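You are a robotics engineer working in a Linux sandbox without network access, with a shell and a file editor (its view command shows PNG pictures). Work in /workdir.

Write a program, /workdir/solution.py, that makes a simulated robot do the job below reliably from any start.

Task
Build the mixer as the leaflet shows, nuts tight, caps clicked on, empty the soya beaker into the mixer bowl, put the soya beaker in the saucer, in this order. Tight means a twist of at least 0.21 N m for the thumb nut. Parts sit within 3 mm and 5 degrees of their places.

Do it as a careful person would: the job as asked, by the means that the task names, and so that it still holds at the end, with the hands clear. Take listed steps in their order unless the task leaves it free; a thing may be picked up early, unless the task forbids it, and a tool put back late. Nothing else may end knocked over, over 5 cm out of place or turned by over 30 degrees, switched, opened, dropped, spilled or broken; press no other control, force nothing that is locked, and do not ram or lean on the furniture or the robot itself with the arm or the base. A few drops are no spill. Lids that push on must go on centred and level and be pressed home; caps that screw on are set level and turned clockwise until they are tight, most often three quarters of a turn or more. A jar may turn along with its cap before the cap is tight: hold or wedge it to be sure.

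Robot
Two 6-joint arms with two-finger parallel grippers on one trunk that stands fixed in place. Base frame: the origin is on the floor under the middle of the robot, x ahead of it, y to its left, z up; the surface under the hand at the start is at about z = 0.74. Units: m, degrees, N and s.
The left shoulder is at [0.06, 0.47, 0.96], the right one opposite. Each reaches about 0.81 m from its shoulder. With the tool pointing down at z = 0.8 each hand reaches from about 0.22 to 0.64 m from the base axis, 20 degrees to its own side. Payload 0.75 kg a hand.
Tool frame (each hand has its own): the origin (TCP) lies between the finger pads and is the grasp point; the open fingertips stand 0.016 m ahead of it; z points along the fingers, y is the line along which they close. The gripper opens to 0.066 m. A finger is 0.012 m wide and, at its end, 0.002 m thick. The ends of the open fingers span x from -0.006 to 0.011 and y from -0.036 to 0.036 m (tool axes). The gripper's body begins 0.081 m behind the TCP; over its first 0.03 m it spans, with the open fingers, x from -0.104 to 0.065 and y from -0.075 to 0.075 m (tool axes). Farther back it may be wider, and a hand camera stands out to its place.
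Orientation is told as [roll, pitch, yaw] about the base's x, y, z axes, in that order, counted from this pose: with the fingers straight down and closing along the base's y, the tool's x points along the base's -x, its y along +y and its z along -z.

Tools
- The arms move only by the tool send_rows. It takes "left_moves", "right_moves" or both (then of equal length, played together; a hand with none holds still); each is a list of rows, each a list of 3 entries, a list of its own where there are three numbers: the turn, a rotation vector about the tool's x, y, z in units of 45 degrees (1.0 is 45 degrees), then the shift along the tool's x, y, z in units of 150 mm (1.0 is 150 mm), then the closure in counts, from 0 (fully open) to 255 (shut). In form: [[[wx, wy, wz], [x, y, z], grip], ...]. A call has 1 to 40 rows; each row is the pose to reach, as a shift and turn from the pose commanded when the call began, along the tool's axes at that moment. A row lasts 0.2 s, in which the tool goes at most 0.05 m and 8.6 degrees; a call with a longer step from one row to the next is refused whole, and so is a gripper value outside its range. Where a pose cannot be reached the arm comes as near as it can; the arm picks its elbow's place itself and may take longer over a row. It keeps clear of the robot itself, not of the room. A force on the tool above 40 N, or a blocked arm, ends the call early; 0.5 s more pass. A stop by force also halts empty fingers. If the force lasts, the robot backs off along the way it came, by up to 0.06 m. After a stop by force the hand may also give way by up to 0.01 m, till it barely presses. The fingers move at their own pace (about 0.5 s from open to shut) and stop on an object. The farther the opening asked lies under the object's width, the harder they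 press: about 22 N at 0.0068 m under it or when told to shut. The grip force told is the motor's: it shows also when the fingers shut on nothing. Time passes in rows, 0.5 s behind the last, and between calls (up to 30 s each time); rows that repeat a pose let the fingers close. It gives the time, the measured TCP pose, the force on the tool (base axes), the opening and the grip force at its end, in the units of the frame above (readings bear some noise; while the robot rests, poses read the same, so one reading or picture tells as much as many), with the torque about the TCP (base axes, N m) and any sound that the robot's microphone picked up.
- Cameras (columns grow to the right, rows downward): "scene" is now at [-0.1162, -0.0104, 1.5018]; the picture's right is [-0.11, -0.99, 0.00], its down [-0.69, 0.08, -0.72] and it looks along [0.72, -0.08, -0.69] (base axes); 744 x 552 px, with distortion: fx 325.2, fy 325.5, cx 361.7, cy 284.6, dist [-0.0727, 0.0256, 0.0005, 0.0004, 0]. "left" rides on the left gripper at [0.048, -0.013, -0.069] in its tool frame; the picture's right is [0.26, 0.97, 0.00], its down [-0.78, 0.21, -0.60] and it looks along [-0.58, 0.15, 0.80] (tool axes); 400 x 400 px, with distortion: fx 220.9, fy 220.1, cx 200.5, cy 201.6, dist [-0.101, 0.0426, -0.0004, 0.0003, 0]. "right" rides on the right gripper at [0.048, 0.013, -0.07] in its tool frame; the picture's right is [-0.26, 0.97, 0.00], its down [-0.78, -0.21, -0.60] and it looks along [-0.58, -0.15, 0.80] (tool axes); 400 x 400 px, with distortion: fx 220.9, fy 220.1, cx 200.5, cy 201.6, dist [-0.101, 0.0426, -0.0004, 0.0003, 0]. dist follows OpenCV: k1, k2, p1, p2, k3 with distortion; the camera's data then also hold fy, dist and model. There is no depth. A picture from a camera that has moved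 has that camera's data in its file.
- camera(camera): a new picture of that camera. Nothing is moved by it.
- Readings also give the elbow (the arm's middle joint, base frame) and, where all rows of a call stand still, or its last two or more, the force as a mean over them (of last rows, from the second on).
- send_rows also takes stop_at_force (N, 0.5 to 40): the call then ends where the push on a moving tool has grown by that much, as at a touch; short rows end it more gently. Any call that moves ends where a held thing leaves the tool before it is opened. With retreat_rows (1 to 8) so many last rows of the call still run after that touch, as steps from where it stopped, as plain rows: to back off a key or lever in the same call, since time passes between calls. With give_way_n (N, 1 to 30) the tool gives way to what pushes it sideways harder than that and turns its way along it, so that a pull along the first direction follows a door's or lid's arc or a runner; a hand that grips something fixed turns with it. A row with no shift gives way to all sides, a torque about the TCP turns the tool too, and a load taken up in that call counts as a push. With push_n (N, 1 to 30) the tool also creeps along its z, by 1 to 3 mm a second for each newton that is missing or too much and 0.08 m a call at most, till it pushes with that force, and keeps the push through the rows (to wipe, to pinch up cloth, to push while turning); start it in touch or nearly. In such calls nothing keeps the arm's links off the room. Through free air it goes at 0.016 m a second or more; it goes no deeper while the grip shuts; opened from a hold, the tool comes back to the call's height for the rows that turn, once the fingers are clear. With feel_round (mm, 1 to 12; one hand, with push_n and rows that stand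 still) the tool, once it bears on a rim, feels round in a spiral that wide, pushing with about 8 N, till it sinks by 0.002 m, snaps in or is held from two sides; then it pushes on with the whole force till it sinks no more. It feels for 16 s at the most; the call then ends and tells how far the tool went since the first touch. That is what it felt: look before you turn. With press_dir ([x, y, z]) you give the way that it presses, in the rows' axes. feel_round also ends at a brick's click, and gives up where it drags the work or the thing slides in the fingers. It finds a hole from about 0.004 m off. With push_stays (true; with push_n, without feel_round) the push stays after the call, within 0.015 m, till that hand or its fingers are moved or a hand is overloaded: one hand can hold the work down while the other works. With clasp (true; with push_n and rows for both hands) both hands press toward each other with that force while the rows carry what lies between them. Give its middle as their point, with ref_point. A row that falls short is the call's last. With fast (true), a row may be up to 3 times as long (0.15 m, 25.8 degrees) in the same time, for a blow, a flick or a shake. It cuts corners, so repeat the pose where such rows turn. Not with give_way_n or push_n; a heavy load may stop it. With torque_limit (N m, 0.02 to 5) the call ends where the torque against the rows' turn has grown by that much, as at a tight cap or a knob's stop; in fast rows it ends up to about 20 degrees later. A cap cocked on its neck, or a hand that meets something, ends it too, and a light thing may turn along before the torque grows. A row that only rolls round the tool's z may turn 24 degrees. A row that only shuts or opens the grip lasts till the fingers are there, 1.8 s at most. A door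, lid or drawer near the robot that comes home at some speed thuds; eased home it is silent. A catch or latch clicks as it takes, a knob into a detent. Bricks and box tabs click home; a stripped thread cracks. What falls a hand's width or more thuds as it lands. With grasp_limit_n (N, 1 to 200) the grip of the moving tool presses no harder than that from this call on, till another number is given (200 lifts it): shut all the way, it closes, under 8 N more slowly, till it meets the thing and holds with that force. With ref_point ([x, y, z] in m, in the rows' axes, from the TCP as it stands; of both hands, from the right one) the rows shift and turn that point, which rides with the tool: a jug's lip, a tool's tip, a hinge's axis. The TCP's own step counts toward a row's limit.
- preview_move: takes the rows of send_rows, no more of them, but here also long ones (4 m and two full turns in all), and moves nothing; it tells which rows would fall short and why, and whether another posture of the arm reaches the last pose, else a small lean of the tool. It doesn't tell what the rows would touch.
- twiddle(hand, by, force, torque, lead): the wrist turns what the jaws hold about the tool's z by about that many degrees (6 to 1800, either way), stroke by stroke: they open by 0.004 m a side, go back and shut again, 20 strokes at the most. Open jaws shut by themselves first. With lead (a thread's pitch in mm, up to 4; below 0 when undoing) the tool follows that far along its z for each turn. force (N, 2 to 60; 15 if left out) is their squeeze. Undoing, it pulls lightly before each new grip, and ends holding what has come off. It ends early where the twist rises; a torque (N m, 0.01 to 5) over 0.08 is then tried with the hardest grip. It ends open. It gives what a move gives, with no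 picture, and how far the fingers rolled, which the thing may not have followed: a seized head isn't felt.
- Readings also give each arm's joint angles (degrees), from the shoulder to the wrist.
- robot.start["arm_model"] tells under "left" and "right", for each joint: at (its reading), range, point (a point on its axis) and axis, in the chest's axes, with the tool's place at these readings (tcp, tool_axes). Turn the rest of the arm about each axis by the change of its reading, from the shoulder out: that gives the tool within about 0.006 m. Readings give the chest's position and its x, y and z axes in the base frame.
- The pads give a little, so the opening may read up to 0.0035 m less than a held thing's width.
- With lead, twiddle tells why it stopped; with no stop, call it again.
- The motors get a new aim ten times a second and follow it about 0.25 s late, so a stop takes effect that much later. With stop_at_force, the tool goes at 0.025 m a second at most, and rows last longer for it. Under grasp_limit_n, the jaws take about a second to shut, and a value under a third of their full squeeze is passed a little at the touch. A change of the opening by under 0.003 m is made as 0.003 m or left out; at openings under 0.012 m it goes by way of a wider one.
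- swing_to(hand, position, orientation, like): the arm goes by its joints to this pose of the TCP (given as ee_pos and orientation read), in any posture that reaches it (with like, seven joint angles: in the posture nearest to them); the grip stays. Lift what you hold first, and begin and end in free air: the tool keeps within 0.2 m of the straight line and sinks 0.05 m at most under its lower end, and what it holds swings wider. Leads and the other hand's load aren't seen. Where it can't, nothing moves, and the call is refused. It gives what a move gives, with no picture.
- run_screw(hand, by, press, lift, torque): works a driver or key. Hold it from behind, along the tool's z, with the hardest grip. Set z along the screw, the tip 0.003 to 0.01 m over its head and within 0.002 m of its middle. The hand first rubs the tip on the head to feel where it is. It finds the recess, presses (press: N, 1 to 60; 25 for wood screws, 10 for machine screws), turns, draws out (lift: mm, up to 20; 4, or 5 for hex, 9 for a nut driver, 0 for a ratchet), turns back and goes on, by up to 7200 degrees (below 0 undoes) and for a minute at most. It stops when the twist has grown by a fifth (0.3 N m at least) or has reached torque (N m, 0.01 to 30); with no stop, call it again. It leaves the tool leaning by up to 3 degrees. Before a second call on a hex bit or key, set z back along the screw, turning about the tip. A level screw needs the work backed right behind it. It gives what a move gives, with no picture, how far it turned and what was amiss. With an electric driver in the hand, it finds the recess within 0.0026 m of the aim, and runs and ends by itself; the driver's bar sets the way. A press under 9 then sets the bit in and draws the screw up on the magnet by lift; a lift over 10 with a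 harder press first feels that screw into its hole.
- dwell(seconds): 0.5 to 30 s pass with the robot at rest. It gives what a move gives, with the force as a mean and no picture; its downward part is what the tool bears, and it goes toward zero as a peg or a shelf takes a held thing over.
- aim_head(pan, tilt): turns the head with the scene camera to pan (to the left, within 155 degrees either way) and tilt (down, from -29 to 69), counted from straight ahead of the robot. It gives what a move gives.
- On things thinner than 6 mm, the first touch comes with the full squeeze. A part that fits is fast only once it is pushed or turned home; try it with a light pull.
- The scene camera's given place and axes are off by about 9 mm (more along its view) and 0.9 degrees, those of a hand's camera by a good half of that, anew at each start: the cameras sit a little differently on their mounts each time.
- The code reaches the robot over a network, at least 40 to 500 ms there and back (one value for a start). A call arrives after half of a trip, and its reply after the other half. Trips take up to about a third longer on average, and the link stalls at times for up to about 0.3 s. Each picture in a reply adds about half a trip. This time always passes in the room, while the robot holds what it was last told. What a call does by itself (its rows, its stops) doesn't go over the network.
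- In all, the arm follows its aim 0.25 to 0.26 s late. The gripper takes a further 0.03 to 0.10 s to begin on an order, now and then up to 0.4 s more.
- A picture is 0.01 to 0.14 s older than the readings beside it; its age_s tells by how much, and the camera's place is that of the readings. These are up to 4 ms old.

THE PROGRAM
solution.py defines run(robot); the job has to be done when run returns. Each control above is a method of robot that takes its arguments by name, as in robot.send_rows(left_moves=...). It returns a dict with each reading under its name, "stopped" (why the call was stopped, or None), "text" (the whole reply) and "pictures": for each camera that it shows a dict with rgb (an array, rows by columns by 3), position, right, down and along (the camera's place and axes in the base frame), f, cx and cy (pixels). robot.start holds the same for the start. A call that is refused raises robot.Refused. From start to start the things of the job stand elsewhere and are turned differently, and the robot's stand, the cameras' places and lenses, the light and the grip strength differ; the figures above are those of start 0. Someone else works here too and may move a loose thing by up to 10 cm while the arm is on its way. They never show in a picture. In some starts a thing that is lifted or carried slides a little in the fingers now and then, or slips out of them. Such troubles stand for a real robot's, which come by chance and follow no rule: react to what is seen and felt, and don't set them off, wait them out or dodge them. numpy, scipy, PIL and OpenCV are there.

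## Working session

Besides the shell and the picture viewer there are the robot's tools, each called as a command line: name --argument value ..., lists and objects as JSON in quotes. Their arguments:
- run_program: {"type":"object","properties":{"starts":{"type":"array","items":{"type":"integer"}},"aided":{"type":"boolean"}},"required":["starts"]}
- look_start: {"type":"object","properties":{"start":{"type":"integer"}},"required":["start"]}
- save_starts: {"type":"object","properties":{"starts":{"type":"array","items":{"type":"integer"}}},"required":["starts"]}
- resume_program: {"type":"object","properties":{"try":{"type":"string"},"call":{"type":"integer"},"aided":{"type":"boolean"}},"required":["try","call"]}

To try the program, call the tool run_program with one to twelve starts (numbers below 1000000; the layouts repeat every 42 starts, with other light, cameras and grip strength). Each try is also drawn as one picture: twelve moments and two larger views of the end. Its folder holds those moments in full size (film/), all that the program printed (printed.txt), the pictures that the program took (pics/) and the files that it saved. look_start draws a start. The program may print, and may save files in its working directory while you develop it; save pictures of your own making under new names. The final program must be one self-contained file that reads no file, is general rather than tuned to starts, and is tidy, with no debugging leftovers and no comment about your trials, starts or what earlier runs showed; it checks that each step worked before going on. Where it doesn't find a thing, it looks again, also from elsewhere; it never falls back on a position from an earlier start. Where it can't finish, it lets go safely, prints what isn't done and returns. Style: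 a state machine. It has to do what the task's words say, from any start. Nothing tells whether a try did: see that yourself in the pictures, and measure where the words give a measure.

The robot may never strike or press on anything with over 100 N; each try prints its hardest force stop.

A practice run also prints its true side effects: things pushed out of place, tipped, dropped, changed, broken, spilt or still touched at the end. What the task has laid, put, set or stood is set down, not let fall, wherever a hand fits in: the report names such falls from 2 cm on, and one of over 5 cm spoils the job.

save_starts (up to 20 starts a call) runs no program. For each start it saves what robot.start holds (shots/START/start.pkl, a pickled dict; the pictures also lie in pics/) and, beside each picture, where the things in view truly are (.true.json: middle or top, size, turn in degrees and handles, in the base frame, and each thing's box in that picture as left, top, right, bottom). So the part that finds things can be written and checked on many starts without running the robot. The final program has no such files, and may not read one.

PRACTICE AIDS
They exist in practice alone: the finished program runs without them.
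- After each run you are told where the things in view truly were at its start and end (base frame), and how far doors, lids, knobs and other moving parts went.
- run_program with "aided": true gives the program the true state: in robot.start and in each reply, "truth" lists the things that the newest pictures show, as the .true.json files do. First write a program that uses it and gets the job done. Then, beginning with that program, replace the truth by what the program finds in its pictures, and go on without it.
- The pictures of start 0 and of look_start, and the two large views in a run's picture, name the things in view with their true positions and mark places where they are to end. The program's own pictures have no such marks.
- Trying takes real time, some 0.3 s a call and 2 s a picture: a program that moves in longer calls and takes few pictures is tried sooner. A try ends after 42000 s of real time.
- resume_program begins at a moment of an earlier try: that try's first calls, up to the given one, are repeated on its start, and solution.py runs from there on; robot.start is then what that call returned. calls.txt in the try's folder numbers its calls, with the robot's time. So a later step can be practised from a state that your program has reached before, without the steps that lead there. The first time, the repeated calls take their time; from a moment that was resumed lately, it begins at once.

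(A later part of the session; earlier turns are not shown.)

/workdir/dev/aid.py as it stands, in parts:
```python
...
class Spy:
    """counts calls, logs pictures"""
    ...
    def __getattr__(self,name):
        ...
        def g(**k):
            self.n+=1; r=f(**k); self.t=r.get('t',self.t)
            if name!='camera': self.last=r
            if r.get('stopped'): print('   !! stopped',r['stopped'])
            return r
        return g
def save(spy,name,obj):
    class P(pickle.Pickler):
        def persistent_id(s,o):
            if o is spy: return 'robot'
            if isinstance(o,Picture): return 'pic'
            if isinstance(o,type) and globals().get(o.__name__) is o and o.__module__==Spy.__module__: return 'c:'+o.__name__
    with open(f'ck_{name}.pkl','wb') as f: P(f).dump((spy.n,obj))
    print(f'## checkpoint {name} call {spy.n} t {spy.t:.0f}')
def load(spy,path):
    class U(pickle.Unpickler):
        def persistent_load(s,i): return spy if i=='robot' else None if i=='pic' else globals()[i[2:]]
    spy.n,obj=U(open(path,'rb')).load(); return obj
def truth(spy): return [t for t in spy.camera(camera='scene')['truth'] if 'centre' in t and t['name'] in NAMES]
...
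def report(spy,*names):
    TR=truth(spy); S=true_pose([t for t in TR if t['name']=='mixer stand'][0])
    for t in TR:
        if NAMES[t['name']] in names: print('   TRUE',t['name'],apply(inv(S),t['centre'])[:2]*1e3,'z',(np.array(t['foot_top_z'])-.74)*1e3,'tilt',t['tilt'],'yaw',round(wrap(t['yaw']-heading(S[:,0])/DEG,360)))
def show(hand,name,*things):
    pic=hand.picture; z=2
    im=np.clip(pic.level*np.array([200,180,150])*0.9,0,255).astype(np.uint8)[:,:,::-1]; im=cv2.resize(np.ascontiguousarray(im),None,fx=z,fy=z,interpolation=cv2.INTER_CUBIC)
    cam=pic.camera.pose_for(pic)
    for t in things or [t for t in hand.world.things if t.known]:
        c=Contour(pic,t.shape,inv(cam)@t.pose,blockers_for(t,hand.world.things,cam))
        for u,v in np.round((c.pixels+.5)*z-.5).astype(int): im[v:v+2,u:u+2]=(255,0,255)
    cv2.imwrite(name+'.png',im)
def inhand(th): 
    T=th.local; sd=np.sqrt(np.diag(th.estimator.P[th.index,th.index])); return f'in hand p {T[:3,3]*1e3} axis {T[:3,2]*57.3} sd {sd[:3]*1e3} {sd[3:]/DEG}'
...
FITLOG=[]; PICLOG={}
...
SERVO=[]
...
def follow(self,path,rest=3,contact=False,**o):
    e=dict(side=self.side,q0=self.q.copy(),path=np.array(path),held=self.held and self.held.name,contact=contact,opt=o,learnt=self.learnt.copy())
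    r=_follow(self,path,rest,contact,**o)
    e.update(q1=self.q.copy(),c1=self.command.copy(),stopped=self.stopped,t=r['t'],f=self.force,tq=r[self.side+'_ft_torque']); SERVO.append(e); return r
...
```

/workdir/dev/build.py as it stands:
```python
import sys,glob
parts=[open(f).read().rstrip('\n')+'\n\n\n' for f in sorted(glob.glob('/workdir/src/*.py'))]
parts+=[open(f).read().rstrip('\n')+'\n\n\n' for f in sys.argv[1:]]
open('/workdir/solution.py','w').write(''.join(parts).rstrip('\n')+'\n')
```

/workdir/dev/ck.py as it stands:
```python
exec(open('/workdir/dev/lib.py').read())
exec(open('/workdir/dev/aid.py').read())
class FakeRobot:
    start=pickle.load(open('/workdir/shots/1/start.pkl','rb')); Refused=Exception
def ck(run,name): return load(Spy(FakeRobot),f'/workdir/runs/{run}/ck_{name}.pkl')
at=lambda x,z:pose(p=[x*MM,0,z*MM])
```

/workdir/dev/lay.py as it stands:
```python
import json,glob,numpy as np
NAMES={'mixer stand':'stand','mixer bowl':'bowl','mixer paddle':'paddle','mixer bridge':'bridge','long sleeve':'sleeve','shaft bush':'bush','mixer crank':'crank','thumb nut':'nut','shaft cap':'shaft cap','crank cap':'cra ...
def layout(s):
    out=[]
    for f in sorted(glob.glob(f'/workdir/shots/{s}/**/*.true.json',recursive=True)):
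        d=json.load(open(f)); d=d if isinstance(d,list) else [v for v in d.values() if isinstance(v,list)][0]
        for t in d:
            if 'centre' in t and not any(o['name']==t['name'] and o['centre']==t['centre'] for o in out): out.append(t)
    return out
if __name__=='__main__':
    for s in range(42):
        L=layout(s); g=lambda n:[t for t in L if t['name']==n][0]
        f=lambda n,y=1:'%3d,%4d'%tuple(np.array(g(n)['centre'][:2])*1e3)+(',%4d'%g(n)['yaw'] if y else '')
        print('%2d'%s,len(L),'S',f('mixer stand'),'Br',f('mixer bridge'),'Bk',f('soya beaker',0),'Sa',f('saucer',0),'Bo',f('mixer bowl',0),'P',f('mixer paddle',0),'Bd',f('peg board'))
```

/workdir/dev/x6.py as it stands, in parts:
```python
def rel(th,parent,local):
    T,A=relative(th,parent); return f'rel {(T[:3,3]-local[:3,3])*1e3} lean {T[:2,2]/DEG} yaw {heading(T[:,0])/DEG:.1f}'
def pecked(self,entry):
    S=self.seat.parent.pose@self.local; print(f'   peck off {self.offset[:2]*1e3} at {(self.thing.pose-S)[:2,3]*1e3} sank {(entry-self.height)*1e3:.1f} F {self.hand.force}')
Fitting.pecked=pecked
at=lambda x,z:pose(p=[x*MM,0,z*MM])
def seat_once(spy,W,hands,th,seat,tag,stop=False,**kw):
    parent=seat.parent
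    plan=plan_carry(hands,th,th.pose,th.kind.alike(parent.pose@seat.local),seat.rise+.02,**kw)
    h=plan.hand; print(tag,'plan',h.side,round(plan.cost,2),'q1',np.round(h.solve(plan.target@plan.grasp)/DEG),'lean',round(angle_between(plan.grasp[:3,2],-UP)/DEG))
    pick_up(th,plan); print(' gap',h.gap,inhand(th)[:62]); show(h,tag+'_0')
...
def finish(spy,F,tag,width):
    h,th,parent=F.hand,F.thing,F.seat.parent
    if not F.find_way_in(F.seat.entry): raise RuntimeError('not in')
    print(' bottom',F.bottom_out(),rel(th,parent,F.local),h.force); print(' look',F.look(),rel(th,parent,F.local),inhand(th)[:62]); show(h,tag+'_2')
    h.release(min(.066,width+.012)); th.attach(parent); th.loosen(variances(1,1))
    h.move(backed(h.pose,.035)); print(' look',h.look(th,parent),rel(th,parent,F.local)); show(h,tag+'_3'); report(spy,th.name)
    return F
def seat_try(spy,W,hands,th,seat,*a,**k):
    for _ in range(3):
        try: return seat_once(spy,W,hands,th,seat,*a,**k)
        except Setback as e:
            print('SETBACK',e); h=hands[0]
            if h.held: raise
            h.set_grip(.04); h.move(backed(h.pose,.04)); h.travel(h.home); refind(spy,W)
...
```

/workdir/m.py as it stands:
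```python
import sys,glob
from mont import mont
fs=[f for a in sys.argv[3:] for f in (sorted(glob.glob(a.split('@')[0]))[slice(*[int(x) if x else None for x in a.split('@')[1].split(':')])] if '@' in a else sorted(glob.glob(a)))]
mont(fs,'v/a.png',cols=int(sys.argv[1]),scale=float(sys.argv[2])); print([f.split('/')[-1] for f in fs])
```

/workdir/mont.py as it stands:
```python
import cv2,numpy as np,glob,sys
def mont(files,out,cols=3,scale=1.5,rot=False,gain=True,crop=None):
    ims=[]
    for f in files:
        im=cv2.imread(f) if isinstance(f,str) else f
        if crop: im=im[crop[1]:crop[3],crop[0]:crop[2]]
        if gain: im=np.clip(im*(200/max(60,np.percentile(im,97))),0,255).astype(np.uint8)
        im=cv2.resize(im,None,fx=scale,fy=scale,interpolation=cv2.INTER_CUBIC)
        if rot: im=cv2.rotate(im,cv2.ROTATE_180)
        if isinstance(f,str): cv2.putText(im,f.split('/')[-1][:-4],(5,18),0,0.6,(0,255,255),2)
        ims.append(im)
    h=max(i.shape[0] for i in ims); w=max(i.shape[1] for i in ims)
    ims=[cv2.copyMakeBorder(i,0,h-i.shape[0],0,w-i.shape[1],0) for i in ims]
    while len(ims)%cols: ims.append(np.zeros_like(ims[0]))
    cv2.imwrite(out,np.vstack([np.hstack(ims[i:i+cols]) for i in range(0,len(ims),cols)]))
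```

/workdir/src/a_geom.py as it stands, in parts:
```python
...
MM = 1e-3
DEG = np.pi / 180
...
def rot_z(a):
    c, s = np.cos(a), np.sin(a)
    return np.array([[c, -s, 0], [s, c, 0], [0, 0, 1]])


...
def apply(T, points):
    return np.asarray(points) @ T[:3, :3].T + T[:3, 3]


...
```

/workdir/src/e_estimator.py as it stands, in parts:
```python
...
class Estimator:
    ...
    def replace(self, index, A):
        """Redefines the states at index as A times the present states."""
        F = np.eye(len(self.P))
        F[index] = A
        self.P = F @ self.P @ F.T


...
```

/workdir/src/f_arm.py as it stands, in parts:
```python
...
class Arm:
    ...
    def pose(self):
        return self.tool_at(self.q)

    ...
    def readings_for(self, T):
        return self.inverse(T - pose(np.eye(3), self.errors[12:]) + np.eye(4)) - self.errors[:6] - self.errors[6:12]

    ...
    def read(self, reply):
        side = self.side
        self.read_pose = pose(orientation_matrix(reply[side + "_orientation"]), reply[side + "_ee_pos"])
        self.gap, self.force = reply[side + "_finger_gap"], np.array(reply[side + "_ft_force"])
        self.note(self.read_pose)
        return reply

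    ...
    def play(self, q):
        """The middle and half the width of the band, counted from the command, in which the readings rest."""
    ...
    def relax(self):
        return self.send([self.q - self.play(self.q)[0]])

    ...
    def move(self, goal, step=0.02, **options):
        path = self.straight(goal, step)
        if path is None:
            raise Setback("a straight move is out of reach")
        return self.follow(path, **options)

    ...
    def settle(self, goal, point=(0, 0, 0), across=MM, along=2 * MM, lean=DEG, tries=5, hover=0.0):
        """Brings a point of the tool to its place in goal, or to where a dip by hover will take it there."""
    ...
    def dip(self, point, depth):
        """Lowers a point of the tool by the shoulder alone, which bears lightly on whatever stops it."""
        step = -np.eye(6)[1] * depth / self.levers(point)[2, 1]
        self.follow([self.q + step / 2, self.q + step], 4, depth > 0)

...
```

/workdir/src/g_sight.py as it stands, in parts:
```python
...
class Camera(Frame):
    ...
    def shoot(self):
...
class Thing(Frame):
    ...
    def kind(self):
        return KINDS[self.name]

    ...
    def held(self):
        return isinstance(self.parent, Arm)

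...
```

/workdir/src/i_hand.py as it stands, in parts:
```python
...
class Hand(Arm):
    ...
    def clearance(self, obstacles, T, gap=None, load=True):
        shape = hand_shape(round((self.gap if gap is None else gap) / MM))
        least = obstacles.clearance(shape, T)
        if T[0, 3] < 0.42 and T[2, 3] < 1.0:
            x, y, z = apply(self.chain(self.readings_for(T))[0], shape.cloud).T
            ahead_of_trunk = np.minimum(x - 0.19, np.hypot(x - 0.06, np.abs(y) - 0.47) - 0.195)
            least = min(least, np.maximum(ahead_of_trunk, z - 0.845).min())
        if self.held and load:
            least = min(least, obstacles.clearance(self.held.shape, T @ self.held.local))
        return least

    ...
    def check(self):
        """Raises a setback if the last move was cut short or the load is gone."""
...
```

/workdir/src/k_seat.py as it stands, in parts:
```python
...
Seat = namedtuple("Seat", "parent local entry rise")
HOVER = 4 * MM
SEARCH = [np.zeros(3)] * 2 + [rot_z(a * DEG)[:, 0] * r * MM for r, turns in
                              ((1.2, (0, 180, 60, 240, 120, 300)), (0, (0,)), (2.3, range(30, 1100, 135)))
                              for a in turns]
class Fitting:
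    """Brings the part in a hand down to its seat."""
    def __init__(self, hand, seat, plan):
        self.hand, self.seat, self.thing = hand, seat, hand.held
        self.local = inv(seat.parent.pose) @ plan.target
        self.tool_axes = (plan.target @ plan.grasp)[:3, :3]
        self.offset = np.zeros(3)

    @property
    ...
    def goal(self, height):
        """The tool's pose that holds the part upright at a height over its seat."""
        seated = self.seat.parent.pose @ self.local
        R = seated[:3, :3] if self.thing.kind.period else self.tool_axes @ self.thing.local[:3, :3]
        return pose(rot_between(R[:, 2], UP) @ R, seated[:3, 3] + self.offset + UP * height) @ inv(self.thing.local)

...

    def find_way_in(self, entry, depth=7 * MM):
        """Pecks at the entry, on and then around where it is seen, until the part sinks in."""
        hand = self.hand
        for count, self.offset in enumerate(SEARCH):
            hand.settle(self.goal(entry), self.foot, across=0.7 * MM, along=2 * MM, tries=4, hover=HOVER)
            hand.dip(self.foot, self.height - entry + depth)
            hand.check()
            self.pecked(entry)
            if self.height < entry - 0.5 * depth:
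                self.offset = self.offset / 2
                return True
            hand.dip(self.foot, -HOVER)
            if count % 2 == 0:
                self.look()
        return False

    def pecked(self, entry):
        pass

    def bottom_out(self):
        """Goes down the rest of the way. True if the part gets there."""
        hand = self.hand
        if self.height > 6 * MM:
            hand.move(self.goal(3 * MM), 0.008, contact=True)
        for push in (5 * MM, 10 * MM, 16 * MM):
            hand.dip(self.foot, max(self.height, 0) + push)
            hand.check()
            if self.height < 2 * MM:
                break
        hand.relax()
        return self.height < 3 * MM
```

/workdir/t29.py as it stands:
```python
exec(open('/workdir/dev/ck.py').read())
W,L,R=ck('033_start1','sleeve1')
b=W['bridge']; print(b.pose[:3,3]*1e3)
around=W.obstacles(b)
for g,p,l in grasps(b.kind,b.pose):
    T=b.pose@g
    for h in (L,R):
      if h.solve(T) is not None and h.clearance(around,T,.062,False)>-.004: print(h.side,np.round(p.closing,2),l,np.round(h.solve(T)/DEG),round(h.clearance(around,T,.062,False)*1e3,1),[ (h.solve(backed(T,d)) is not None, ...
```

```bash
cd /workdir && sed -i "s/if t\['name'\]==n\]\[0\]/if t['name']==n][0] if any(t['name']==n for t in L) else dict(centre=[0,0],yaw=0)/" dev/lay.py && python dev/lay.py | tail -37
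```

```text
 5 14 S 551, -82,  61 Br 304, -89, -97 Bk 393, 161 Sa 335, 280 Bo 569, 251 P 629,-384 Bd   0,   0,   0
 6 15 S 540,-123, -90 Br 389, -84, -95 Bk 490, 110 Sa 378, 274 Bo 541, 286 P 667,-368 Bd 328,-420, -85
 7 15 S 466, -61,-105 Br 250, -70, -96 Bk 300, 169 Sa 322, 311 Bo 518, 274 P 557,-354 Bd 310,-360, -90
 8 15 S 454, -64,  79 Br 268, -53, -93 Bk 375, 152 Sa 320, 267 Bo 534, 247 P 581,-298 Bd 266,-344, -90
 9 15 S 582, -49, -45 Br 382, -28, -89 Bk 379, 163 Sa 383, 302 Bo 595, 324 P 751,-417 Bd 369,-372, -87
10 14 S 544, -26,  82 Br 334, -13, -92 Bk 349, 178 Sa 468, 313 Bo 658, 286 P 619,-353 Bd   0,   0,   0
11 15 S 562,  -1, -69 Br 356, -26, -98 Bk 325, 173 Sa 332, 311 Bo 562, 342 P 608,-306 Bd 366,-358, -90
12 15 S 490,-103,  91 Br 314,-139, -93 Bk 344, 147 Sa 324, 282 Bo 530, 263 P 556,-338 Bd 359,-412,-111
13 14 S 528, -60, 117 Br 320, -94, -89 Bk 334, 149 Sa 338, 257 Bo 544, 272 P 504,-380 Bd   0,   0,   0
14 15 S 536, -26, 110 Br 314,-103, -88 Bk 309,  97 Sa 371, 229 Bo 577, 279 P 542,-303 Bd 360,-410, -90
15 15 S 522, -69,  74 Br 243, -51, -85 Bk 321, 164 Sa 289, 295 Bo 505, 252 P 485,-300 Bd 298,-371, -89
16 14 S 501, -26, -85 Br 348, -49, -91 Bk 356, 167 Sa 368, 333 Bo 586, 319 P 658,-299 Bd   0,   0,   0
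17 15 S 477, -72, -77 Br 265, -58, -86 Bk 283, 185 Sa 284, 292 Bo 516, 336 P 491,-327 Bd 292,-343, -95
18 15 S 542, -66, -51 Br 329,-102, -93 Bk 296, 100 Sa 318, 237 Bo 533, 327 P 587,-386 Bd 334,-397, -81
19 15 S 474, -86, 172 Br 257, -54, -79 Bk 294, 141 Sa 315, 362 Bo 485, 165 P 595,-303 Bd 314,-358, -73
20 14 S 579,  11,-168 Br 343, -23,  95 Bk 374, 171 Sa 369, 324 Bo 548, 291 P 654,-308 Bd   0,   0,   0
21 15 S 571,  -5,  93 Br 348, -78, -90 Bk 418, 177 Sa 424, 317 Bo 584, 357 P 573,-337 Bd 386,-361, -90
22 15 S 535, -78,-107 Br 339, -94, -90 Bk 303, 137 Sa 387, 268 Bo 574, 249 P 569,-326 Bd 360,-410, -90
23 14 S 522, -71, -78 Br 322,-111, -98 Bk 324, 127 Sa 359, 269 Bo 538, 262 P 618,-351 Bd   0,   0,   0
24 15 S 524, -61, -84 Br 356, -58, -82 Bk 374, 157 Sa 377, 333 Bo 616, 305 P 554,-299 Bd 387,-343, -87
25 15 S 505, -25, -70 Br 282, -50, -71 Bk 339, 146 Sa 288, 290 Bo 480, 353 P 569,-286 Bd 304,-397,-110
26 15 S 565, -59, -95 Br 359, -49, -98 Bk 443, 163 Sa 432, 307 Bo 598, 278 P 698,-424 Bd 396,-336, -87
27 14 S 535,  30,  93 Br 299, -16, -95 Bk 331, 233 Sa 326, 342 Bo 575, 334 P 519,-301 Bd   0,   0,   0
28 15 S 549, -65, -90 Br 283, -23,  92 Bk 374,   2 Sa 334, 196 Bo 553, 279 P 534,-381 Bd 376,-406, -77
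29 15 S 476, -18,  19 Br 224, -15, -91 Bk 388, 189 Sa 352, 299 Bo 535, 269 P 486,-255 Bd 321,-385, -88
30 14 S 550, -15,  88 Br 265, -50, -89 Bk 308, 231 Sa 292, 355 Bo 530, 275 P 554,-312 Bd   0,   0,   0
31 15 S 557, -20,  94 Br 337,  -3, 113 Bk 308, 204 Sa 338, 345 Bo 538, 309 P 570,-292 Bd 341,-362, -95
32 14 S 628, -65, -24 Br 421, -15, -91 Bk 514, 155 Sa 485, 313 Bo 668, 240 P 652,-318 Bd   0,   0,   0
33 15 S 501,   1,  91 Br 252, -27, -98 Bk 352, -32 Sa 270, 314 Bo 488, 318 P 531,-248 Bd 286,-373, -93
34 15 S 575, -28,-150 Br 347,  21, -97 Bk 441, 194 Sa 375, 353 Bo 626, 318 P 680,-298 Bd 410,-360, -90
35 15 S 524, -63,  96 Br 331, -95, -90 Bk 383, 169 Sa 364, 308 Bo 548, 249 P 543,-337 Bd 349,-375, -96
36 15 S 459, -85, 179 Br 250, -17, -97 Bk 348, 177 Sa 358, 318 Bo 548, 221 P 509,-284 Bd 266,-350, -95
37 15 S 526, -81, -81 Br 296,-114, -98 Bk 300, 145 Sa 312, 248 Bo 531, 253 P 636,-359 Bd 328,-413, -87
38 15 S 542, -11,-106 Br 330, -14, -90 Bk 435, 205 Sa 400, 352 Bo 597, 315 P 594,-292 Bd 321,-382, -86
39 15 S 550, -52, -88 Br 316, -86, 105 Bk 293, 101 Sa 335, 252 Bo 515, 334 P 559,-305 Bd 380,-406, -94
40 15 S 551, -54, -96 Br 381,  -4, -90 Bk 303, -20 Sa 365, 266 Bo 604, 271 P 565,-458 Bd 360,-410, -90
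41 15 S 440, -45, -90 Br 259, -45, -98 Bk 575,  42 Sa 289, 300 Bo 495, 254 P 607,-322 Bd 296,-344, -95
```

```bash
cd /workdir && sed -i 's/np.minimum(x - 0.19, /np.minimum(x - 0.178, /; s/z - 0.845).min())/z - 0.84).min())/' src/i_hand.py && python t29.py | head -5 && cat > dev/y.py <<'E'
@guarded
def run(robot):
    spy=Spy(robot); W,L,R=load(spy,'/workdir/runs/033_start1/ck_sleeve1.pkl'); S=W['stand']
    seat_try(spy,W,[R],W['bridge'],Seat(S,at(0,109),.028,.044),'bridge'); save(spy,'bridge',(W,L,R))
    seat_try(spy,W,[R],W['bush'],Seat(W['bridge'],at(0,0),.042,.042),'bush'); save(spy,'bush',(W,L,R))
E
python dev/build.py dev/aid.py dev/x6.py dev/y.py
```

```text
[262.78 -47.47 739.83]
right [0. 1. 0.] 0 [ 65.  41.  89.  -3.  51. 156.] 1.8 [(True, 9, 9), (True, 13, 13), (True, 14, 14)]
right [0. 1. 0.] -12 [ 67.  48.  76.  -8.  68. 161.] 0.3 [(True, 7, 7), (True, 11, 11), (True, 15, 15)]
right [0. 1. 0.] 12 [ 62.  36. 100.   7.  35. 146.] 1.4 [(True, 5, 5), (True, 9, 9), (True, 12, 12)]
right [0. 1. 0.] -24 [ 69.  57.  60. -12.  86. 163.] -1.0 [(True, 7, 7), (True, 8, 8), (True, 9, 9)]
```

resume_program --try "033_start1" --call 215 --aided true

```text
start 1: the program ran to its end; ended at 571 s after 117 calls; force stops 0; side effects: none; picture: runs/034_start1/film.png
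truly, at the start (base frame, m): mixer stand middle [0.44, -0.045, 0.808], turned -90.0 degrees; mixer bowl middle [0.573, 0.257, 0.776], turned 89.0 degrees; mixer paddle middle [0.53, -0.303, 0.807], turned 82.0 degrees; mixer bridge middle [0.264, -0.048, 0.745], turned -90.0 degrees; long sleeve middle [0.319, -0.241, 0.795], turned -94.0 degrees; long sleeve middle [0.314, -0.301, 0.795], turned -94.0 degrees; shaft bush middle [0.443, -0.451, 0.75], turned 144.0 degrees; mixer crank middle [0.286, -0.558, 0.757], turned 137.0 degrees; thumb nut middle [0.316, -0.392, 0.755], turned -27.0 degrees; thumb nut middle [0.531, -0.506, 0.747], turned 65.0 degrees; shaft cap middle [0.329, -0.099, 0.748], turned 1.0 degrees; crank cap middle [0.416, -0.391, 0.751], turned 17.0 degrees; soya beaker middle [0.316, 0.16, 0.783], turned 166.0 degrees; saucer top [0.297, 0.333, 0.744], turned 33.0 degrees; saucer middle [0.297, 0.333, 0.746], turned 33.0 degrees; peg board middle [0.285, -0.314, 0.753], turned -94.0 degrees
truly, at the end (base frame, m): mixer stand middle [0.44, -0.045, 0.808], turned -90.0 degrees; mixer bowl middle [0.439, -0.043, 0.79], turned 45.0 degrees; mixer paddle middle [0.438, -0.042, 0.825], turned 131.0 degrees; mixer bridge middle [0.44, -0.044, 0.854], turned 90.0 degrees; long sleeve middle [0.44, -0.17, 0.802], turned -94.0 degrees; long sleeve middle [0.44, 0.08, 0.802], turned 14.0 degrees; shaft bush middle [0.439, -0.043, 0.868], turned -151.0 degrees; mixer crank middle [0.286, -0.558, 0.757], turned 137.0 degrees; thumb nut middle [0.315, -0.394, 0.755], turned -27.0 degrees; shaft cap middle [0.329, -0.099, 0.748], turned 1.0 degrees; crank cap middle [0.416, -0.391, 0.751], turned 17.0 degrees; soya beaker middle [0.316, 0.16,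 0.783], turned 166.0 degrees; saucer top [0.297, 0.333, 0.744], turned 33.0 degrees; leaflet middle [0.762, -0.081, 0.873], turned -88.0 degrees; saucer middle [0.297, 0.333, 0.746], turned 33.0 degrees; peg board middle [0.283, -0.316, 0.753], turned -93.0 degrees
bridge plan right 0.69 q1 [ 46.  44.  61.   6.  68. 135.] lean 12
 gap 0.0411 in hand p [ 1.1   0.01 17.69] axis [ 11.95   0.65 -56.04] sd [
 over rel [-0.61 -2.42 34.42] lean [0.07 0.03] yaw 179.8 in hand p [ 1.23  0.1  17.53] axis [ 11.9    0.25 -56.05] sd [
   peck off [0. 0.] at [-0.18  0.78] sank 0.5 F [2.1 2.6 0.8]
   peck off [0. 0.] at [-0.44  1.78] sank -0.2 F [1.9 1.5 0.4]
   peck off [1.2 0. ] at [1.17 1.04] sank 0.1 F [-10.1 -10.3  -4.7]
   peck off [-1.2  0. ] at [-2.38 -1.15] sank -0.0 F [-7.3 -7.5 -4.4]
   peck off [0.6  1.04] at [1.3  1.21] sank 0.2 F [5.2 5.4 3.6]
   peck off [-0.6  -1.04] at [-1.23 -1.43] sank 0.2 F [ 2.1  1.6 -1.8]
   peck off [-0.6   1.04] at [-0.56  1.68] sank 0.0 F [-3.2 -3.  -0.6]
   peck off [ 0.6  -1.04] at [ 0.35 -1.34] sank 1.6 F [-2.4 -1.9 -2.9]
   peck off [0. 0.] at [1.32 1.28] sank 0.2 F [6.9 7.5 2.8]
   peck off [1.99 1.15] at [1.38 0.57] sank -0.2 F [-3.8 -4.4 -1.9]
   peck off [-2.22  0.6 ] at [-3.07  0.55] sank -0.0 F [-0.3 -1.   0.2]
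   peck off [ 1.15 -1.99] at [ 0.19 -2.71] sank 7.0 F [-1.5 -0.3 -3.4]
 bottom False rel [0.1  1.32 9.66] lean [ 0.24 -0.18] yaw 179.7 [-2.7 -3.   1.1]
 look True rel [-0.18 -0.95  9.52] lean [-0.01 -0.05] yaw -179.3 in hand p [ 1.24  0.12 16.73] axis [ 12.54   0.25 -55.91] sd [
 look False rel [-0.31 -0.39  9.7 ] lean [ 0.16 -0.15] yaw -179.4
   TRUE mixer bridge [-1.  1.] z [119. 129.] tilt 0 yaw -180
## checkpoint bridge call 301 t 518
bush plan right 0.39 q1 [  54.   45.   54.  -17.   76. -106.] lean 15
 gap 0.0289 in hand p [-1.97 -0.46 28.01] axis [ 15.86   0.27 -55.06] sd [
 over rel [ 3.13 -0.8  47.26] lean [ 0.5  -0.51] yaw 120.2 in hand p [-0.56  0.1  26.05] axis [ 15.09   0.02 -55.28] sd [
   peck off [0. 0.] at [1.14 1.59] sank 9.3 F [ 9.9 14.   2.4]
 bottom True rel [ 0.23 -1.12  1.27] lean [ 0.78 -0.55] yaw 119.9 [-4.5 -6.6 -4.3]
 look True rel [ 2.93 -1.76 11.1 ] lean [-0.15 -1.66] yaw 120.3 in hand p [-0.6  -0.14 25.13] axis [ 16.58   0.52 -54.85] sd [
 look True rel [ 1.55  0.91 10.56] lean [-1.21 -0.28] yaw 120.2
   TRUE shaft bush [-2. -1.] z [117. 140.] tilt 5 yaw -61
## checkpoint bush call 332 t 570
```

```bash
cd /workdir && ls runs/034_start1/pics | tail -12 | tr '\n' ' '; python m.py 2 0.6 "runs/034_start1/bridge_[13].png" "runs/034_start1/bush_[13].png"
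```

```text
358_right.json 358_right.png 361_right.json 361_right.png 363_right.json 363_right.png 372_right.json 372_right.png 375_right.json 375_right.png 376_scene.json 376_scene.png ['bridge_1.png', 'bridge_3.png', 'bush_1.png', 'bush_3.png']
```

View /workdir/v/a.png

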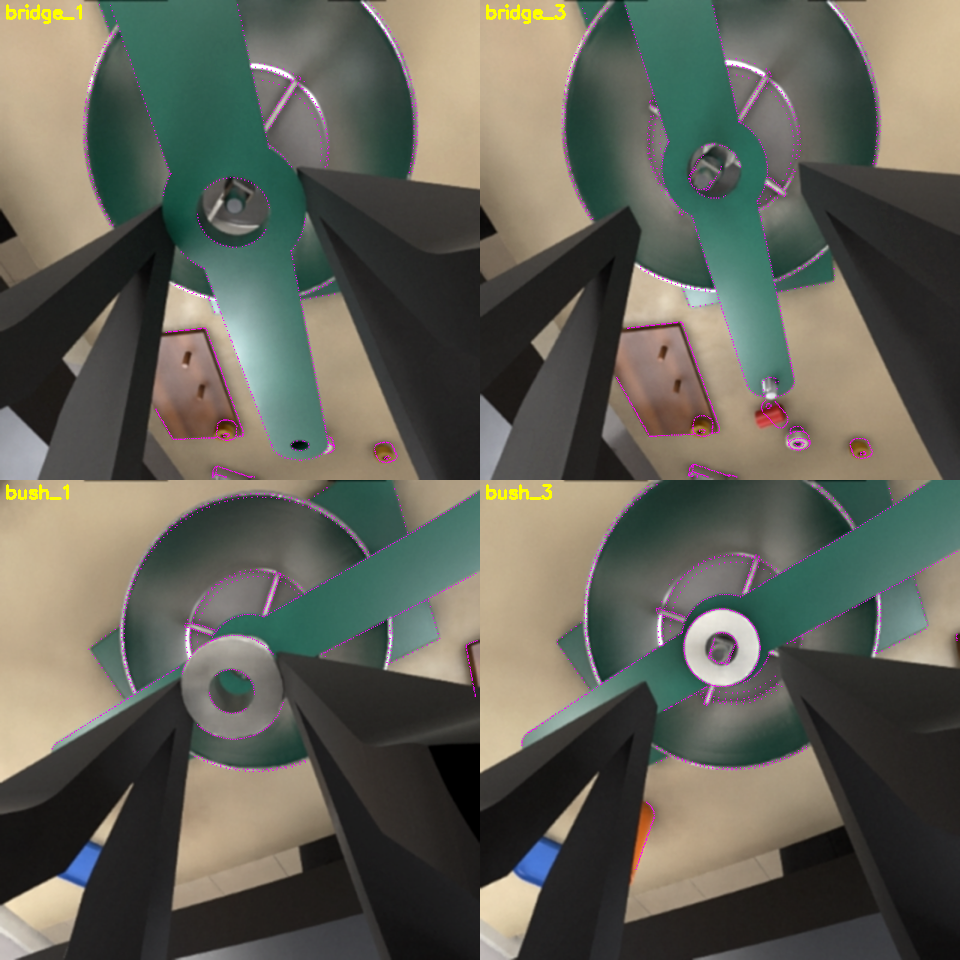

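```bash
cd /workdir && python - <<'E'
s=open('src/k_seat.py').read()
a=s.index("    def find_way_in(")
s=s[:a]+'''    def find_way_in(self, entry, depth=7 * MM):
        """Pecks at the entry, on and then around where it is seen, until the part sinks in."""
        hand, middle = self.hand, self.offset
        for count, offset in enumerate(SEARCH):
            self.offset = middle + offset
            hand.settle(self.goal(entry), self.foot, across=0.7 * MM, along=2 * MM, tries=4, hover=HOVER)
            hand.dip(self.foot, self.height - entry + depth)
            hand.check()
            self.pecked(entry)
            if self.height < max(entry - 0.5 * depth, 1.5 * MM):
                self.offset = middle + offset / 2
                return True
            hand.dip(self.foot, -HOVER)
            if count % 2 == 0:
                self.look()
        return False

    def pecked(self, entry):
        pass

    def sink(self):
        """Goes on down till the part is home or something stops it."""
        hand = self.hand
        while self.height > 8 * MM:
            aim = max(self.height - 20 * MM, 2 * MM)
            hand.move(self.goal(aim), 0.008, contact=True)
            hand.check()
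            if self.height > aim + 4 * MM:
                break
        for push in (5 * MM, 10 * MM):
            hand.dip(self.foot, min(max(self.height, 0), 5 * MM) + push)
            hand.check()
            if self.height < 2 * MM:
                break
        hand.relax()

    def lower(self):
        """Works the part down past every ledge on its way. True if it gets home."""
        entry = self.seat.entry
        for _ in range(5):
            if not self.find_way_in(entry):
                return False
            self.sink()
            self.look()
            entry = self.height
            if entry < 3 * MM:
                return True
            self.hand.dip(self.foot, -HOVER)
        return False
'''
open('src/k_seat.py','w').write(s)
s=open('dev/x6.py').read()
s=s.replace("""    if not F.find_way_in(F.seat.entry): raise RuntimeError('not in')
    print(' bottom',F.bottom_out(),rel(th,parent,F.local),h.force); print(' look',F.look(),rel(th,parent,F.local),inhand(th)[:62]); show(h,tag+'_2')
""","""    if not F.lower(): raise RuntimeError('not in')
    print(' bottom',rel(th,parent,F.local),inhand(th)[:62]); show(h,tag+'_2')
""")
s=s.replace("print(f'   peck off {self.offset[:2]*1e3} at {(self.thing.pose-S)[:2,3]*1e3} sank {(entry-self.height)*1e3:.1f} F {self.hand.force}')","print(f'   peck {entry*1e3:.0f} off {self.offset[:2]*1e3} at {(self.thing.pose-S)[:2,3]*1e3} sank {(entry-self.height)*1e3:.1f}')")
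open('dev/x6.py','w').write(s)
s=open('dev/aid.py').read()
s=s.replace("            if name!='camera': self.last=r\n","            if name!='camera': self.last=r\n            else: self.truth=r.get('truth')\n")
s+='''LOOKLOG=[]
_look=Hand.look
def look(self,*w,**k):
    r=_look(self,*w,**k)
    LOOKLOG.append(dict(key=self.picture.key,n=self.robot.n,side=self.side,q=self.q.copy(),held=self.held and self.held.name,wanted=[t.name for t in w],ok=r,truth=self.robot.truth,est=[(t.name,t.pose) for t in self.world.things if t.known]))
    return r
Hand.look=look
def dump_log(): pickle.dump((FITLOG,PICLOG),open('fits.pkl','wb')); pickle.dump(SERVO,open('servo.pkl','wb')); pickle.dump(LOOKLOG,open('looks.pkl','wb'))
'''
open('dev/aid.py','w').write(s)
E
cat > dev/y.py <<'E'
@guarded
def run(robot):
    spy=Spy(robot); W,L,R=load(spy,'/workdir/runs/033_start1/ck_sleeve1.pkl'); S=W['stand']
    seat_try(spy,W,[R],W['bridge'],Seat(S,at(0,109),.028,.044),'bridge'); save(spy,'bridge',(W,L,R))
    seat_try(spy,W,[R],W['bush'],Seat(W['bridge'],at(0,0),.042,.042),'bush'); save(spy,'bush',(W,L,R))
    F=seat_try(spy,W,[R],W['nut'],Seat(S,at(125,119),.018,.018),'nut',stop=True,leans=(0,)); save(spy,'nut',(W,L,R,F))
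    print(F.find_way_in(.018)); save(spy,'nutin',(W,L,R,F)); report(spy,'nut')
E
python dev/build.py dev/aid.py dev/x6.py dev/y.py
```

```text
(no output)
```

resume_program --try "033_start1" --call 215 --aided true

```text
start 1: the program ran to its end; ended at 625 s after 144 calls; force stops 1, the hardest at 40 N; side effects: sm bridge is still touched; picture: runs/035_start1/film.png
truly, at the start (base frame, m): mixer stand middle [0.44, -0.045, 0.808], turned -90.0 degrees; mixer bowl middle [0.573, 0.257, 0.776], turned 89.0 degrees; mixer paddle middle [0.53, -0.303, 0.807], turned 82.0 degrees; mixer bridge middle [0.264, -0.048, 0.745], turned -90.0 degrees; long sleeve middle [0.319, -0.241, 0.795], turned -94.0 degrees; long sleeve middle [0.314, -0.301, 0.795], turned -94.0 degrees; shaft bush middle [0.443, -0.451, 0.75], turned 144.0 degrees; mixer crank middle [0.286, -0.558, 0.757], turned 137.0 degrees; thumb nut middle [0.316, -0.392, 0.755], turned -27.0 degrees; thumb nut middle [0.531, -0.506, 0.747], turned 65.0 degrees; shaft cap middle [0.329, -0.099, 0.748], turned 1.0 degrees; crank cap middle [0.416, -0.391, 0.751], turned 17.0 degrees; soya beaker middle [0.316, 0.16, 0.783], turned 166.0 degrees; saucer top [0.297, 0.333, 0.744], turned 33.0 degrees; saucer middle [0.297, 0.333, 0.746], turned 33.0 degrees; peg board middle [0.285, -0.314, 0.753], turned -94.0 degrees
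truly, at the end (base frame, m): mixer stand middle [0.44, -0.045, 0.808], turned -90.0 degrees; mixer bowl middle [0.439, -0.042, 0.79], turned 45.0 degrees; mixer paddle middle [0.438, -0.043, 0.825], turned 133.0 degrees; mixer bridge middle [0.433, -0.043, 0.882], turned 87.0 degrees; long sleeve middle [0.44, -0.17, 0.801], turned -94.0 degrees; long sleeve middle [0.441, 0.081, 0.801], turned 14.0 degrees; shaft bush middle [0.443, -0.451, 0.75], turned 144.0 degrees; mixer crank middle [0.286, -0.558, 0.757], turned 137.0 degrees; thumb nut middle [0.315, -0.394, 0.755], turned -27.0 degrees; thumb nut middle [0.531, -0.506, 0.747], turned 65.0 degrees; shaft cap middle [0.329, -0.099, 0.748], turned 1.0 degrees; crank cap middle [0.416, -0.391, 0.751], turned 17.0 degrees; soya beaker middle [0.316, 0.16, 0.783], turned 166.0 degrees; saucer top [0.297, 0.333, 0.744], turned 33.0 degrees; leaflet middle [0.762, -0.081, 0.873], turned -88.0 degrees; peg board middle [0.283, -0.316, 0.753], turned -93.0 degrees
bridge plan right 0.69 q1 [ 46.  44.  61.   6.  68. 135.] lean 12
 gap 0.0411 in hand p [ 2.45  0.07 18.76] axis [ 11.78   0.31 -56.07] sd [
 over rel [-2.31 -1.77 38.25] lean [ 0.67 -0.55] yaw 180.0 in hand p [ 2.47  0.1  18.72] axis [ 11.78   0.13 -56.08] sd [
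   peck 28 off [0. 0.] at [0.61 1.53] sank -0.1
   peck 28 off [0. 0.] at [0.89 2.01] sank 0.1
   peck 28 off [1.2 0. ] at [ 1.75 -0.61] sank 2.6
   peck 28 off [-1.2  0. ] at [-2.35 -0.7 ] sank -0.2
   peck 28 off [0.6  1.04] at [0.69 1.2 ] sank -0.3
   peck 28 off [-0.6  -1.04] at [-1.31 -0.43] sank 0.1
   peck 28 off [-0.6   1.04] at [0.03 1.5 ] sank 0.4
   peck 28 off [ 0.6  -1.04] at [-0.46 -1.28] sank 6.1
   peck 10 off [ 0.3  -0.52] at [-0.35 -0.71] sank -0.5
   peck 10 off [ 0.3  -0.52] at [ 0.81 -0.32] sank -0.4
   peck 10 off [ 1.5  -0.52] at [1.2  0.84] sank -0.2
   peck 10 off [-0.9  -0.52] at [ 0.8  -0.16] sank -3.5
   peck 10 off [0.9  0.52] at [1.03 0.27] sank -3.2
   peck 10 off [-0.3  -1.56] at [1.11 0.1 ] sank -2.6
   peck 10 off [-0.3   0.52] at [1.25 0.78] sank -0.2
   peck 10 off [ 0.9  -1.56] at [0.91 0.02] sank -2.7
   peck 10 off [ 0.3  -0.52] at [1.13 0.64] sank -3.9
SETBACK the bridge slipped out of the fingers
refound bridge
bridge plan right 0.13 q1 [ 45.  46.  56.   8.  73. 119.] lean 12
 gap 0.0411 in hand p [ 0.39  0.19 16.74] axis [ 20.65  -0.18 -53.45] sd [
   !! stopped stopped in row 4 (right hand): the force on the tool passed its limit at 40 N (the readings are from after the stop); the commanded pose is now the measured one
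SETBACK the right arm was stopped: stopped in row 4 (right hand): the force on the tool passed its limit at 40 N (the readings are from after the stop); the commanded pose is now the measured one
    ~~~~~~~~~~~^^^^^^^^^^^^^^^^^^^^^^^^^^^^^
  File "solution.py", line 1377, in travel
    self.check()
    ~~~~~~~~~~^^
  File "solution.py", line 1387, in check
    raise Setback("the %s arm was stopped: %s" % (self.side, self.stopped))
<run_path>.Setback: the right arm was stopped: stopped in row 4 (right hand): the force on the tool passed its limit at 40 N (the readings are from after the stop); the commanded pose is now the measured one
```

```bash
cd /workdir && python - <<'E'
s=open('src/k_seat.py').read()
a=s.index("    def lower(")
s=s[:a]+'''    def rattle(self, reach, turn, bearing=6 * MM):
        """Bears lightly on the part and sways it to and fro through the middle of its play."""
        hand, path = self.hand, []
        goal = self.goal(self.height - bearing)
        foot = apply(goal, self.foot)
        for k in range(25):
            sway = rot_z(k * 10 * DEG + self.rattles)[:, 0] * reach * np.sin(k * np.pi / 3)
            R = rot_z(turn * np.sin(k * np.pi / 4))
            path.append(hand.readings_for(pose(R, foot - R @ foot + sway) @ goal))
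        self.rattles += 1
        hand.follow(path, contact=True)
        hand.check()

    def lower(self):
        """Works the part down past every ledge on its way. True if it gets home."""
        if not self.find_way_in(self.seat.entry):
            return False
        for _ in range(8):
            self.sink()
            if self.height < 2.5 * MM:
                return True
            self.rattle(6 * MM, 2.5 * DEG * bool(self.thing.kind.period))
        return False
'''
s=s.replace("        self.offset = np.zeros(3)\n","        self.offset, self.rattles = np.zeros(3), 0\n",1)
open('src/k_seat.py','w').write(s)
s=open('dev/x6.py').read()
s=s.replace("Fitting.pecked=pecked\n","""Fitting.pecked=pecked
_rattle=Fitting.rattle
def rattle(self,*a,**k):
    h=self.height; _rattle(self,*a,**k); S=self.seat.parent.pose@self.local; print(f'   rattle {h*1e3:.1f} -> {self.height*1e3:.1f} at {(self.thing.pose-S)[:2,3]*1e3} call {self.hand.robot.n}')
Fitting.rattle=rattle
""")
open('dev/x6.py','w').write(s)
E
python dev/build.py dev/aid.py dev/x6.py dev/y.py
```

```text
(no output)
```

resume_program --try "033_start1" --call 215 --aided true

```text
start 1: the program ran to its end; ended at 537 s after 95 calls; force stops 0; side effects: sm nut0 is still touched; picture: runs/036_start1/film.png
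truly, at the start (base frame, m): mixer stand middle [0.44, -0.045, 0.808], turned -90.0 degrees; mixer bowl middle [0.573, 0.257, 0.776], turned 89.0 degrees; mixer paddle middle [0.53, -0.303, 0.807], turned 82.0 degrees; mixer bridge middle [0.264, -0.048, 0.745], turned -90.0 degrees; long sleeve middle [0.319, -0.241, 0.795], turned -94.0 degrees; long sleeve middle [0.314, -0.301, 0.795], turned -94.0 degrees; shaft bush middle [0.443, -0.451, 0.75], turned 144.0 degrees; mixer crank middle [0.286, -0.558, 0.757], turned 137.0 degrees; thumb nut middle [0.316, -0.392, 0.755], turned -27.0 degrees; thumb nut middle [0.531, -0.506, 0.747], turned 65.0 degrees; shaft cap middle [0.329, -0.099, 0.748], turned 1.0 degrees; crank cap middle [0.416, -0.391, 0.751], turned 17.0 degrees; soya beaker middle [0.316, 0.16, 0.783], turned 166.0 degrees; saucer top [0.297, 0.333, 0.744], turned 33.0 degrees; saucer middle [0.297, 0.333, 0.746], turned 33.0 degrees; peg board middle [0.285, -0.314, 0.753], turned -94.0 degrees
truly, at the end (base frame, m): mixer stand middle [0.44, -0.045, 0.808], turned -90.0 degrees; mixer bowl middle [0.439, -0.043, 0.79], turned 45.0 degrees; mixer paddle middle [0.439, -0.044, 0.825], turned 133.0 degrees; mixer bridge middle [0.44, -0.046, 0.854], turned 90.0 degrees; long sleeve middle [0.44, -0.17, 0.802], turned -94.0 degrees; long sleeve middle [0.44, 0.08, 0.801], turned 14.0 degrees; shaft bush middle [0.44, -0.045, 0.859], turned -140.0 degrees; mixer crank middle [0.286, -0.558, 0.757], turned 137.0 degrees; thumb nut middle [0.44, -0.17, 0.878], turned 0.0 degrees; thumb nut middle [0.531, -0.506, 0.747], turned 65.0 degrees; shaft cap middle [0.329, -0.099, 0.748], turned 1.0 degrees; crank cap middle [0.416, -0.391, 0.751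], turned 17.0 degrees; soya beaker middle [0.316, 0.16, 0.783], turned 166.0 degrees; saucer top [0.297, 0.333, 0.744], turned 33.0 degrees; peg board middle [0.283, -0.316, 0.753], turned -93.0 degrees; leaflet middle [0.762, -0.081, 0.873], turned -88.0 degrees
bridge plan right 0.69 q1 [ 46.  44.  61.   6.  68. 135.] lean 12
 gap 0.0411 in hand p [ 1.58  0.04 17.1 ] axis [ 12.16   0.52 -55.99] sd [
 over rel [-1.47 -1.25 31.27] lean [0.23 0.04] yaw 180.0 in hand p [ 1.03  0.03 23.01] axis [ 12.06   0.21 -56.02] sd [
   peck 28 off [0. 0.] at [-1.2  2.2] sank 0.2
   peck 28 off [0. 0.] at [-0.07 -0.01] sank 3.5
   rattle 9.8 -> 5.4 at [ 0.11 -0.22] call 249
 bottom rel [ 0.18 -0.35  2.25] lean [-0.07  0.7 ] yaw 179.1 in hand p [ 1.1   0.16 22.89] axis [ 12.09   0.06 -56.01] sd [
 look False rel [-0.3   0.02  0.55] lean [ 0.31 -0.2 ] yaw 180.0
   TRUE mixer bridge [1. 0.] z [109. 119.] tilt 0 yaw -180
## checkpoint bridge call 255 t 440
bush plan right 0.36 q1 [  54.   45.   56.  -17.   74. -106.] lean 15
 gap 0.0289 in hand p [-0.35  0.36 26.27] axis [ 16.04  -0.43 -55.01] sd [
 over rel [ 4.46 -2.61 50.58] lean [ 0.23 -0.1 ] yaw 120.0 in hand p [-0.05  0.43 26.11] axis [ 15.53  -0.64 -55.15] sd [
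   peck 42 off [0. 0.] at [-0.19 -1.22] sank 7.5
 bottom rel [-1.08 -0.67  1.27] lean [ 0.5  -0.71] yaw 120.0 in hand p [-0.05  0.43 26.11] axis [ 15.53  -0.64 -55.15] sd [
 look True rel [1.01 0.47 1.09] lean [ 0.29 -0.35] yaw 120.1
   TRUE shaft bush [0. 0.] z [109. 129.] tilt 0 yaw -50
## checkpoint bush call 288 t 497
nut plan right 0.66 q1 [39. 32. 79. -3. 70. -4.] lean 0
 gap 0.027 in hand p [ 1.06 -0.12 20.61] axis [  1.84   0.31 -57.27] sd [
 over rel [-1.27  0.86 21.66] lean [-0.49 -0.39] yaw 90.0 in hand p [ 0.7  -0.37 20.95] axis [  2.71   1.26 -57.22] sd [
## checkpoint nut call 304 t 528
   peck 18 off [0. 0.] at [-0.12 -0.24] sank 7.2
True
## checkpoint nutin call 309 t 537
   TRUE thumb nut [125.   0.] z [130. 147.] tilt 5 yaw 90
   TRUE thumb nut [461.  91.] z [ 0. 14.] tilt 0 yaw 155
```

```bash
cd /workdir && cat > dev/y.py <<'E'
@guarded
def run(robot):
    spy=Spy(robot); W,L,R,F=load(spy,'/workdir/runs/036_start1/ck_nutin.pkl'); S=W['stand']
    def st(tag,r=None):
        if r: R.read(r); print(tag,r['t'],[l for l in r['text'].split('\n') if not l.startswith(('left','right','chest','head','t:'))])
        t=[t for t in truth(spy) if t['name']=='thumb nut' and t['centre'][2]>.8]
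        print('  ',tag,'tool',R.pose[:3,3]*1e3,'q',R.q/DEG,'gap',R.gap,[(np.array(t['centre'])*1e3,t['foot_top_z'],t['tilt'],t['yaw']) for t in t])
    st('start'); R.relax(); st('relaxed')
    for k in range(4):
        r=spy.twiddle(hand='right',by=720,lead=1.25,torque=.3); st('tw',r)
        R.camera.shoot()
E
python dev/build.py dev/aid.py dev/x6.py dev/y.py
```

```text
(no output)
```

resume_program --try "036_start1" --call 309 --aided true

```text
start 1: the program ran to its end; ended at 527 s after 15 calls; force stops 0; side effects: none; picture: runs/037_start1/film.png
truly, at the start (base frame, m): mixer stand middle [0.44, -0.045, 0.808], turned -90.0 degrees; mixer bowl middle [0.573, 0.257, 0.776], turned 89.0 degrees; mixer paddle middle [0.53, -0.303, 0.807], turned 82.0 degrees; mixer bridge middle [0.264, -0.048, 0.745], turned -90.0 degrees; long sleeve middle [0.319, -0.241, 0.795], turned -94.0 degrees; long sleeve middle [0.314, -0.301, 0.795], turned -94.0 degrees; shaft bush middle [0.443, -0.451, 0.75], turned 144.0 degrees; mixer crank middle [0.286, -0.558, 0.757], turned 137.0 degrees; thumb nut middle [0.316, -0.392, 0.755], turned -27.0 degrees; thumb nut middle [0.531, -0.506, 0.747], turned 65.0 degrees; shaft cap middle [0.329, -0.099, 0.748], turned 1.0 degrees; crank cap middle [0.416, -0.391, 0.751], turned 17.0 degrees; soya beaker middle [0.316, 0.16, 0.783], turned 166.0 degrees; saucer top [0.297, 0.333, 0.744], turned 33.0 degrees; saucer middle [0.297, 0.333, 0.746], turned 33.0 degrees; peg board middle [0.285, -0.314, 0.753], turned -94.0 degrees
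truly, at the end (base frame, m): mixer stand middle [0.44, -0.045, 0.808], turned -90.0 degrees; mixer bowl middle [0.439, -0.043, 0.79], turned 45.0 degrees; mixer paddle middle [0.439, -0.043, 0.825], turned 133.0 degrees; mixer bridge middle [0.266, -0.052, 0.745], turned -96.0 degrees; long sleeve middle [0.44, -0.17, 0.801], turned -94.0 degrees; long sleeve middle [0.44, 0.08, 0.801], turned 14.0 degrees; shaft bush middle [0.443, -0.451, 0.75], turned 144.0 degrees; mixer crank middle [0.286, -0.558, 0.757], turned 137.0 degrees; thumb nut middle [0.315, -0.394, 0.755], turned -27.0 degrees; thumb nut middle [0.531, -0.506, 0.747], turned 65.0 degrees; shaft cap middle [0.329, -0.099, 0.748], turned 1.0 degrees; crank cap middle [0.416, -0.391, 0.751], turned 17.0 degrees; soya beaker middle [0.316, 0.16, 0.783], turned 166.0 degrees; saucer top [0.297, 0.333, 0.744], turned 33.0 degrees; peg board middle [0.283, -0.316, 0.753], turned -93.0 degrees; saucer middle [0.297, 0.333, 0.746], turned 33.0 degrees
   start tool [ 440.33 -168.87  890.81] q [39.09 34.75 71.39 -2.57 79.77 -4.53] gap 0.027 []
   relaxed tool [220.23 -43.77 938.02] q [60.56 31.13 72.13 19.09 91.47 13.6 ] gap 0.0 []
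   !! stopped the jaws are shut, and hold nothing
tw 520.2 ['fingers rolled: 0.0', 'strokes: 0', 'stopped: the jaws are shut, and hold nothing']
   tw tool [220.33 -43.77 938.02] q [60.55 31.14 72.11 19.09 91.48 13.59] gap 0.0 []
   !! stopped the jaws are shut, and hold nothing
tw 522.5 ['fingers rolled: 0.0', 'strokes: 0', 'stopped: the jaws are shut, and hold nothing']
   tw tool [220.34 -43.68 938.02] q [60.55 31.15 72.08 19.09 91.49 13.6 ] gap 0.0 []
   !! stopped the jaws are shut, and hold nothing
tw 524.8 ['fingers rolled: 0.0', 'strokes: 0', 'stopped: the jaws are shut, and hold nothing']
   tw tool [220.45 -43.69 938.02] q [60.54 31.16 72.06 19.09 91.5  13.59] gap 0.0 []
   !! stopped the jaws are shut, and hold nothing
tw 527.1 ['fingers rolled: 0.0', 'strokes: 0', 'stopped: the jaws are shut, and hold nothing']
   tw tool [220.56 -43.7  938.11] q [60.53 31.17 72.03 19.08 91.53 13.59] gap 0.0 []
```

```bash
cd /workdir && wc -l runs/03[367]_start1/calls.txt; head -3 runs/036_start1/calls.txt; paste <(sed -n '213,232p;305,312p' runs/036_start1/calls.txt) <(sed -n '213,232p;305,312p' runs/037_start1/calls.txt); tail -3 runs/033_start1/calls.txt
```

```text
  215 runs/033_start1/calls.txt
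  310 runs/036_start1/calls.txt
  324 runs/037_start1/calls.txt
  849 total
1 1.8 s swing_to
2 3.3 s dwell
3 3.4 s camera
213 364.4 s send_rows	213 364.4 s send_rows
214 364.4 s camera	214 364.4 s camera
215 364.8 s camera	215 364.8 s camera
216 366.2 s send_rows	216 366.2 s send_rows
217 372.2 s send_rows	217 372.2 s send_rows
218 372.3 s camera	218 372.3 s camera
219 374.2 s send_rows	219 374.2 s send_rows
220 376.0 s send_rows	220 376.0 s send_rows
221 378.0 s send_rows	221 378.0 s send_rows
222 378.0 s camera	222 378.0 s camera
223 380.0 s send_rows	223 380.0 s send_rows
224 382.0 s send_rows	224 382.0 s send_rows
225 383.1 s send_rows	225 383.1 s send_rows
226 385.3 s send_rows	226 385.3 s send_rows
227 385.4 s camera	227 385.4 s camera
228 394.3 s send_rows	228 388.0 s send_rows
229 396.3 s send_rows	229 390.0 s send_rows
230 396.4 s camera	230 390.1 s camera
231 398.4 s send_rows	231 392.2 s send_rows
232 398.5 s camera	232 392.3 s camera
305 529.5 s send_rows	305 509.5 s send_rows
306 531.3 s send_rows	306 511.3 s send_rows
307 533.2 s send_rows	307 513.2 s send_rows
308 535.0 s send_rows	308 514.9 s send_rows
309 537.1 s send_rows	309 517.1 s send_rows
310 537.2 s camera	310 517.2 s camera
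	311 518.0 s send_rows
	312 518.0 s camera
213 364.4 s send_rows
214 364.4 s camera
215 364.8 s camera
```

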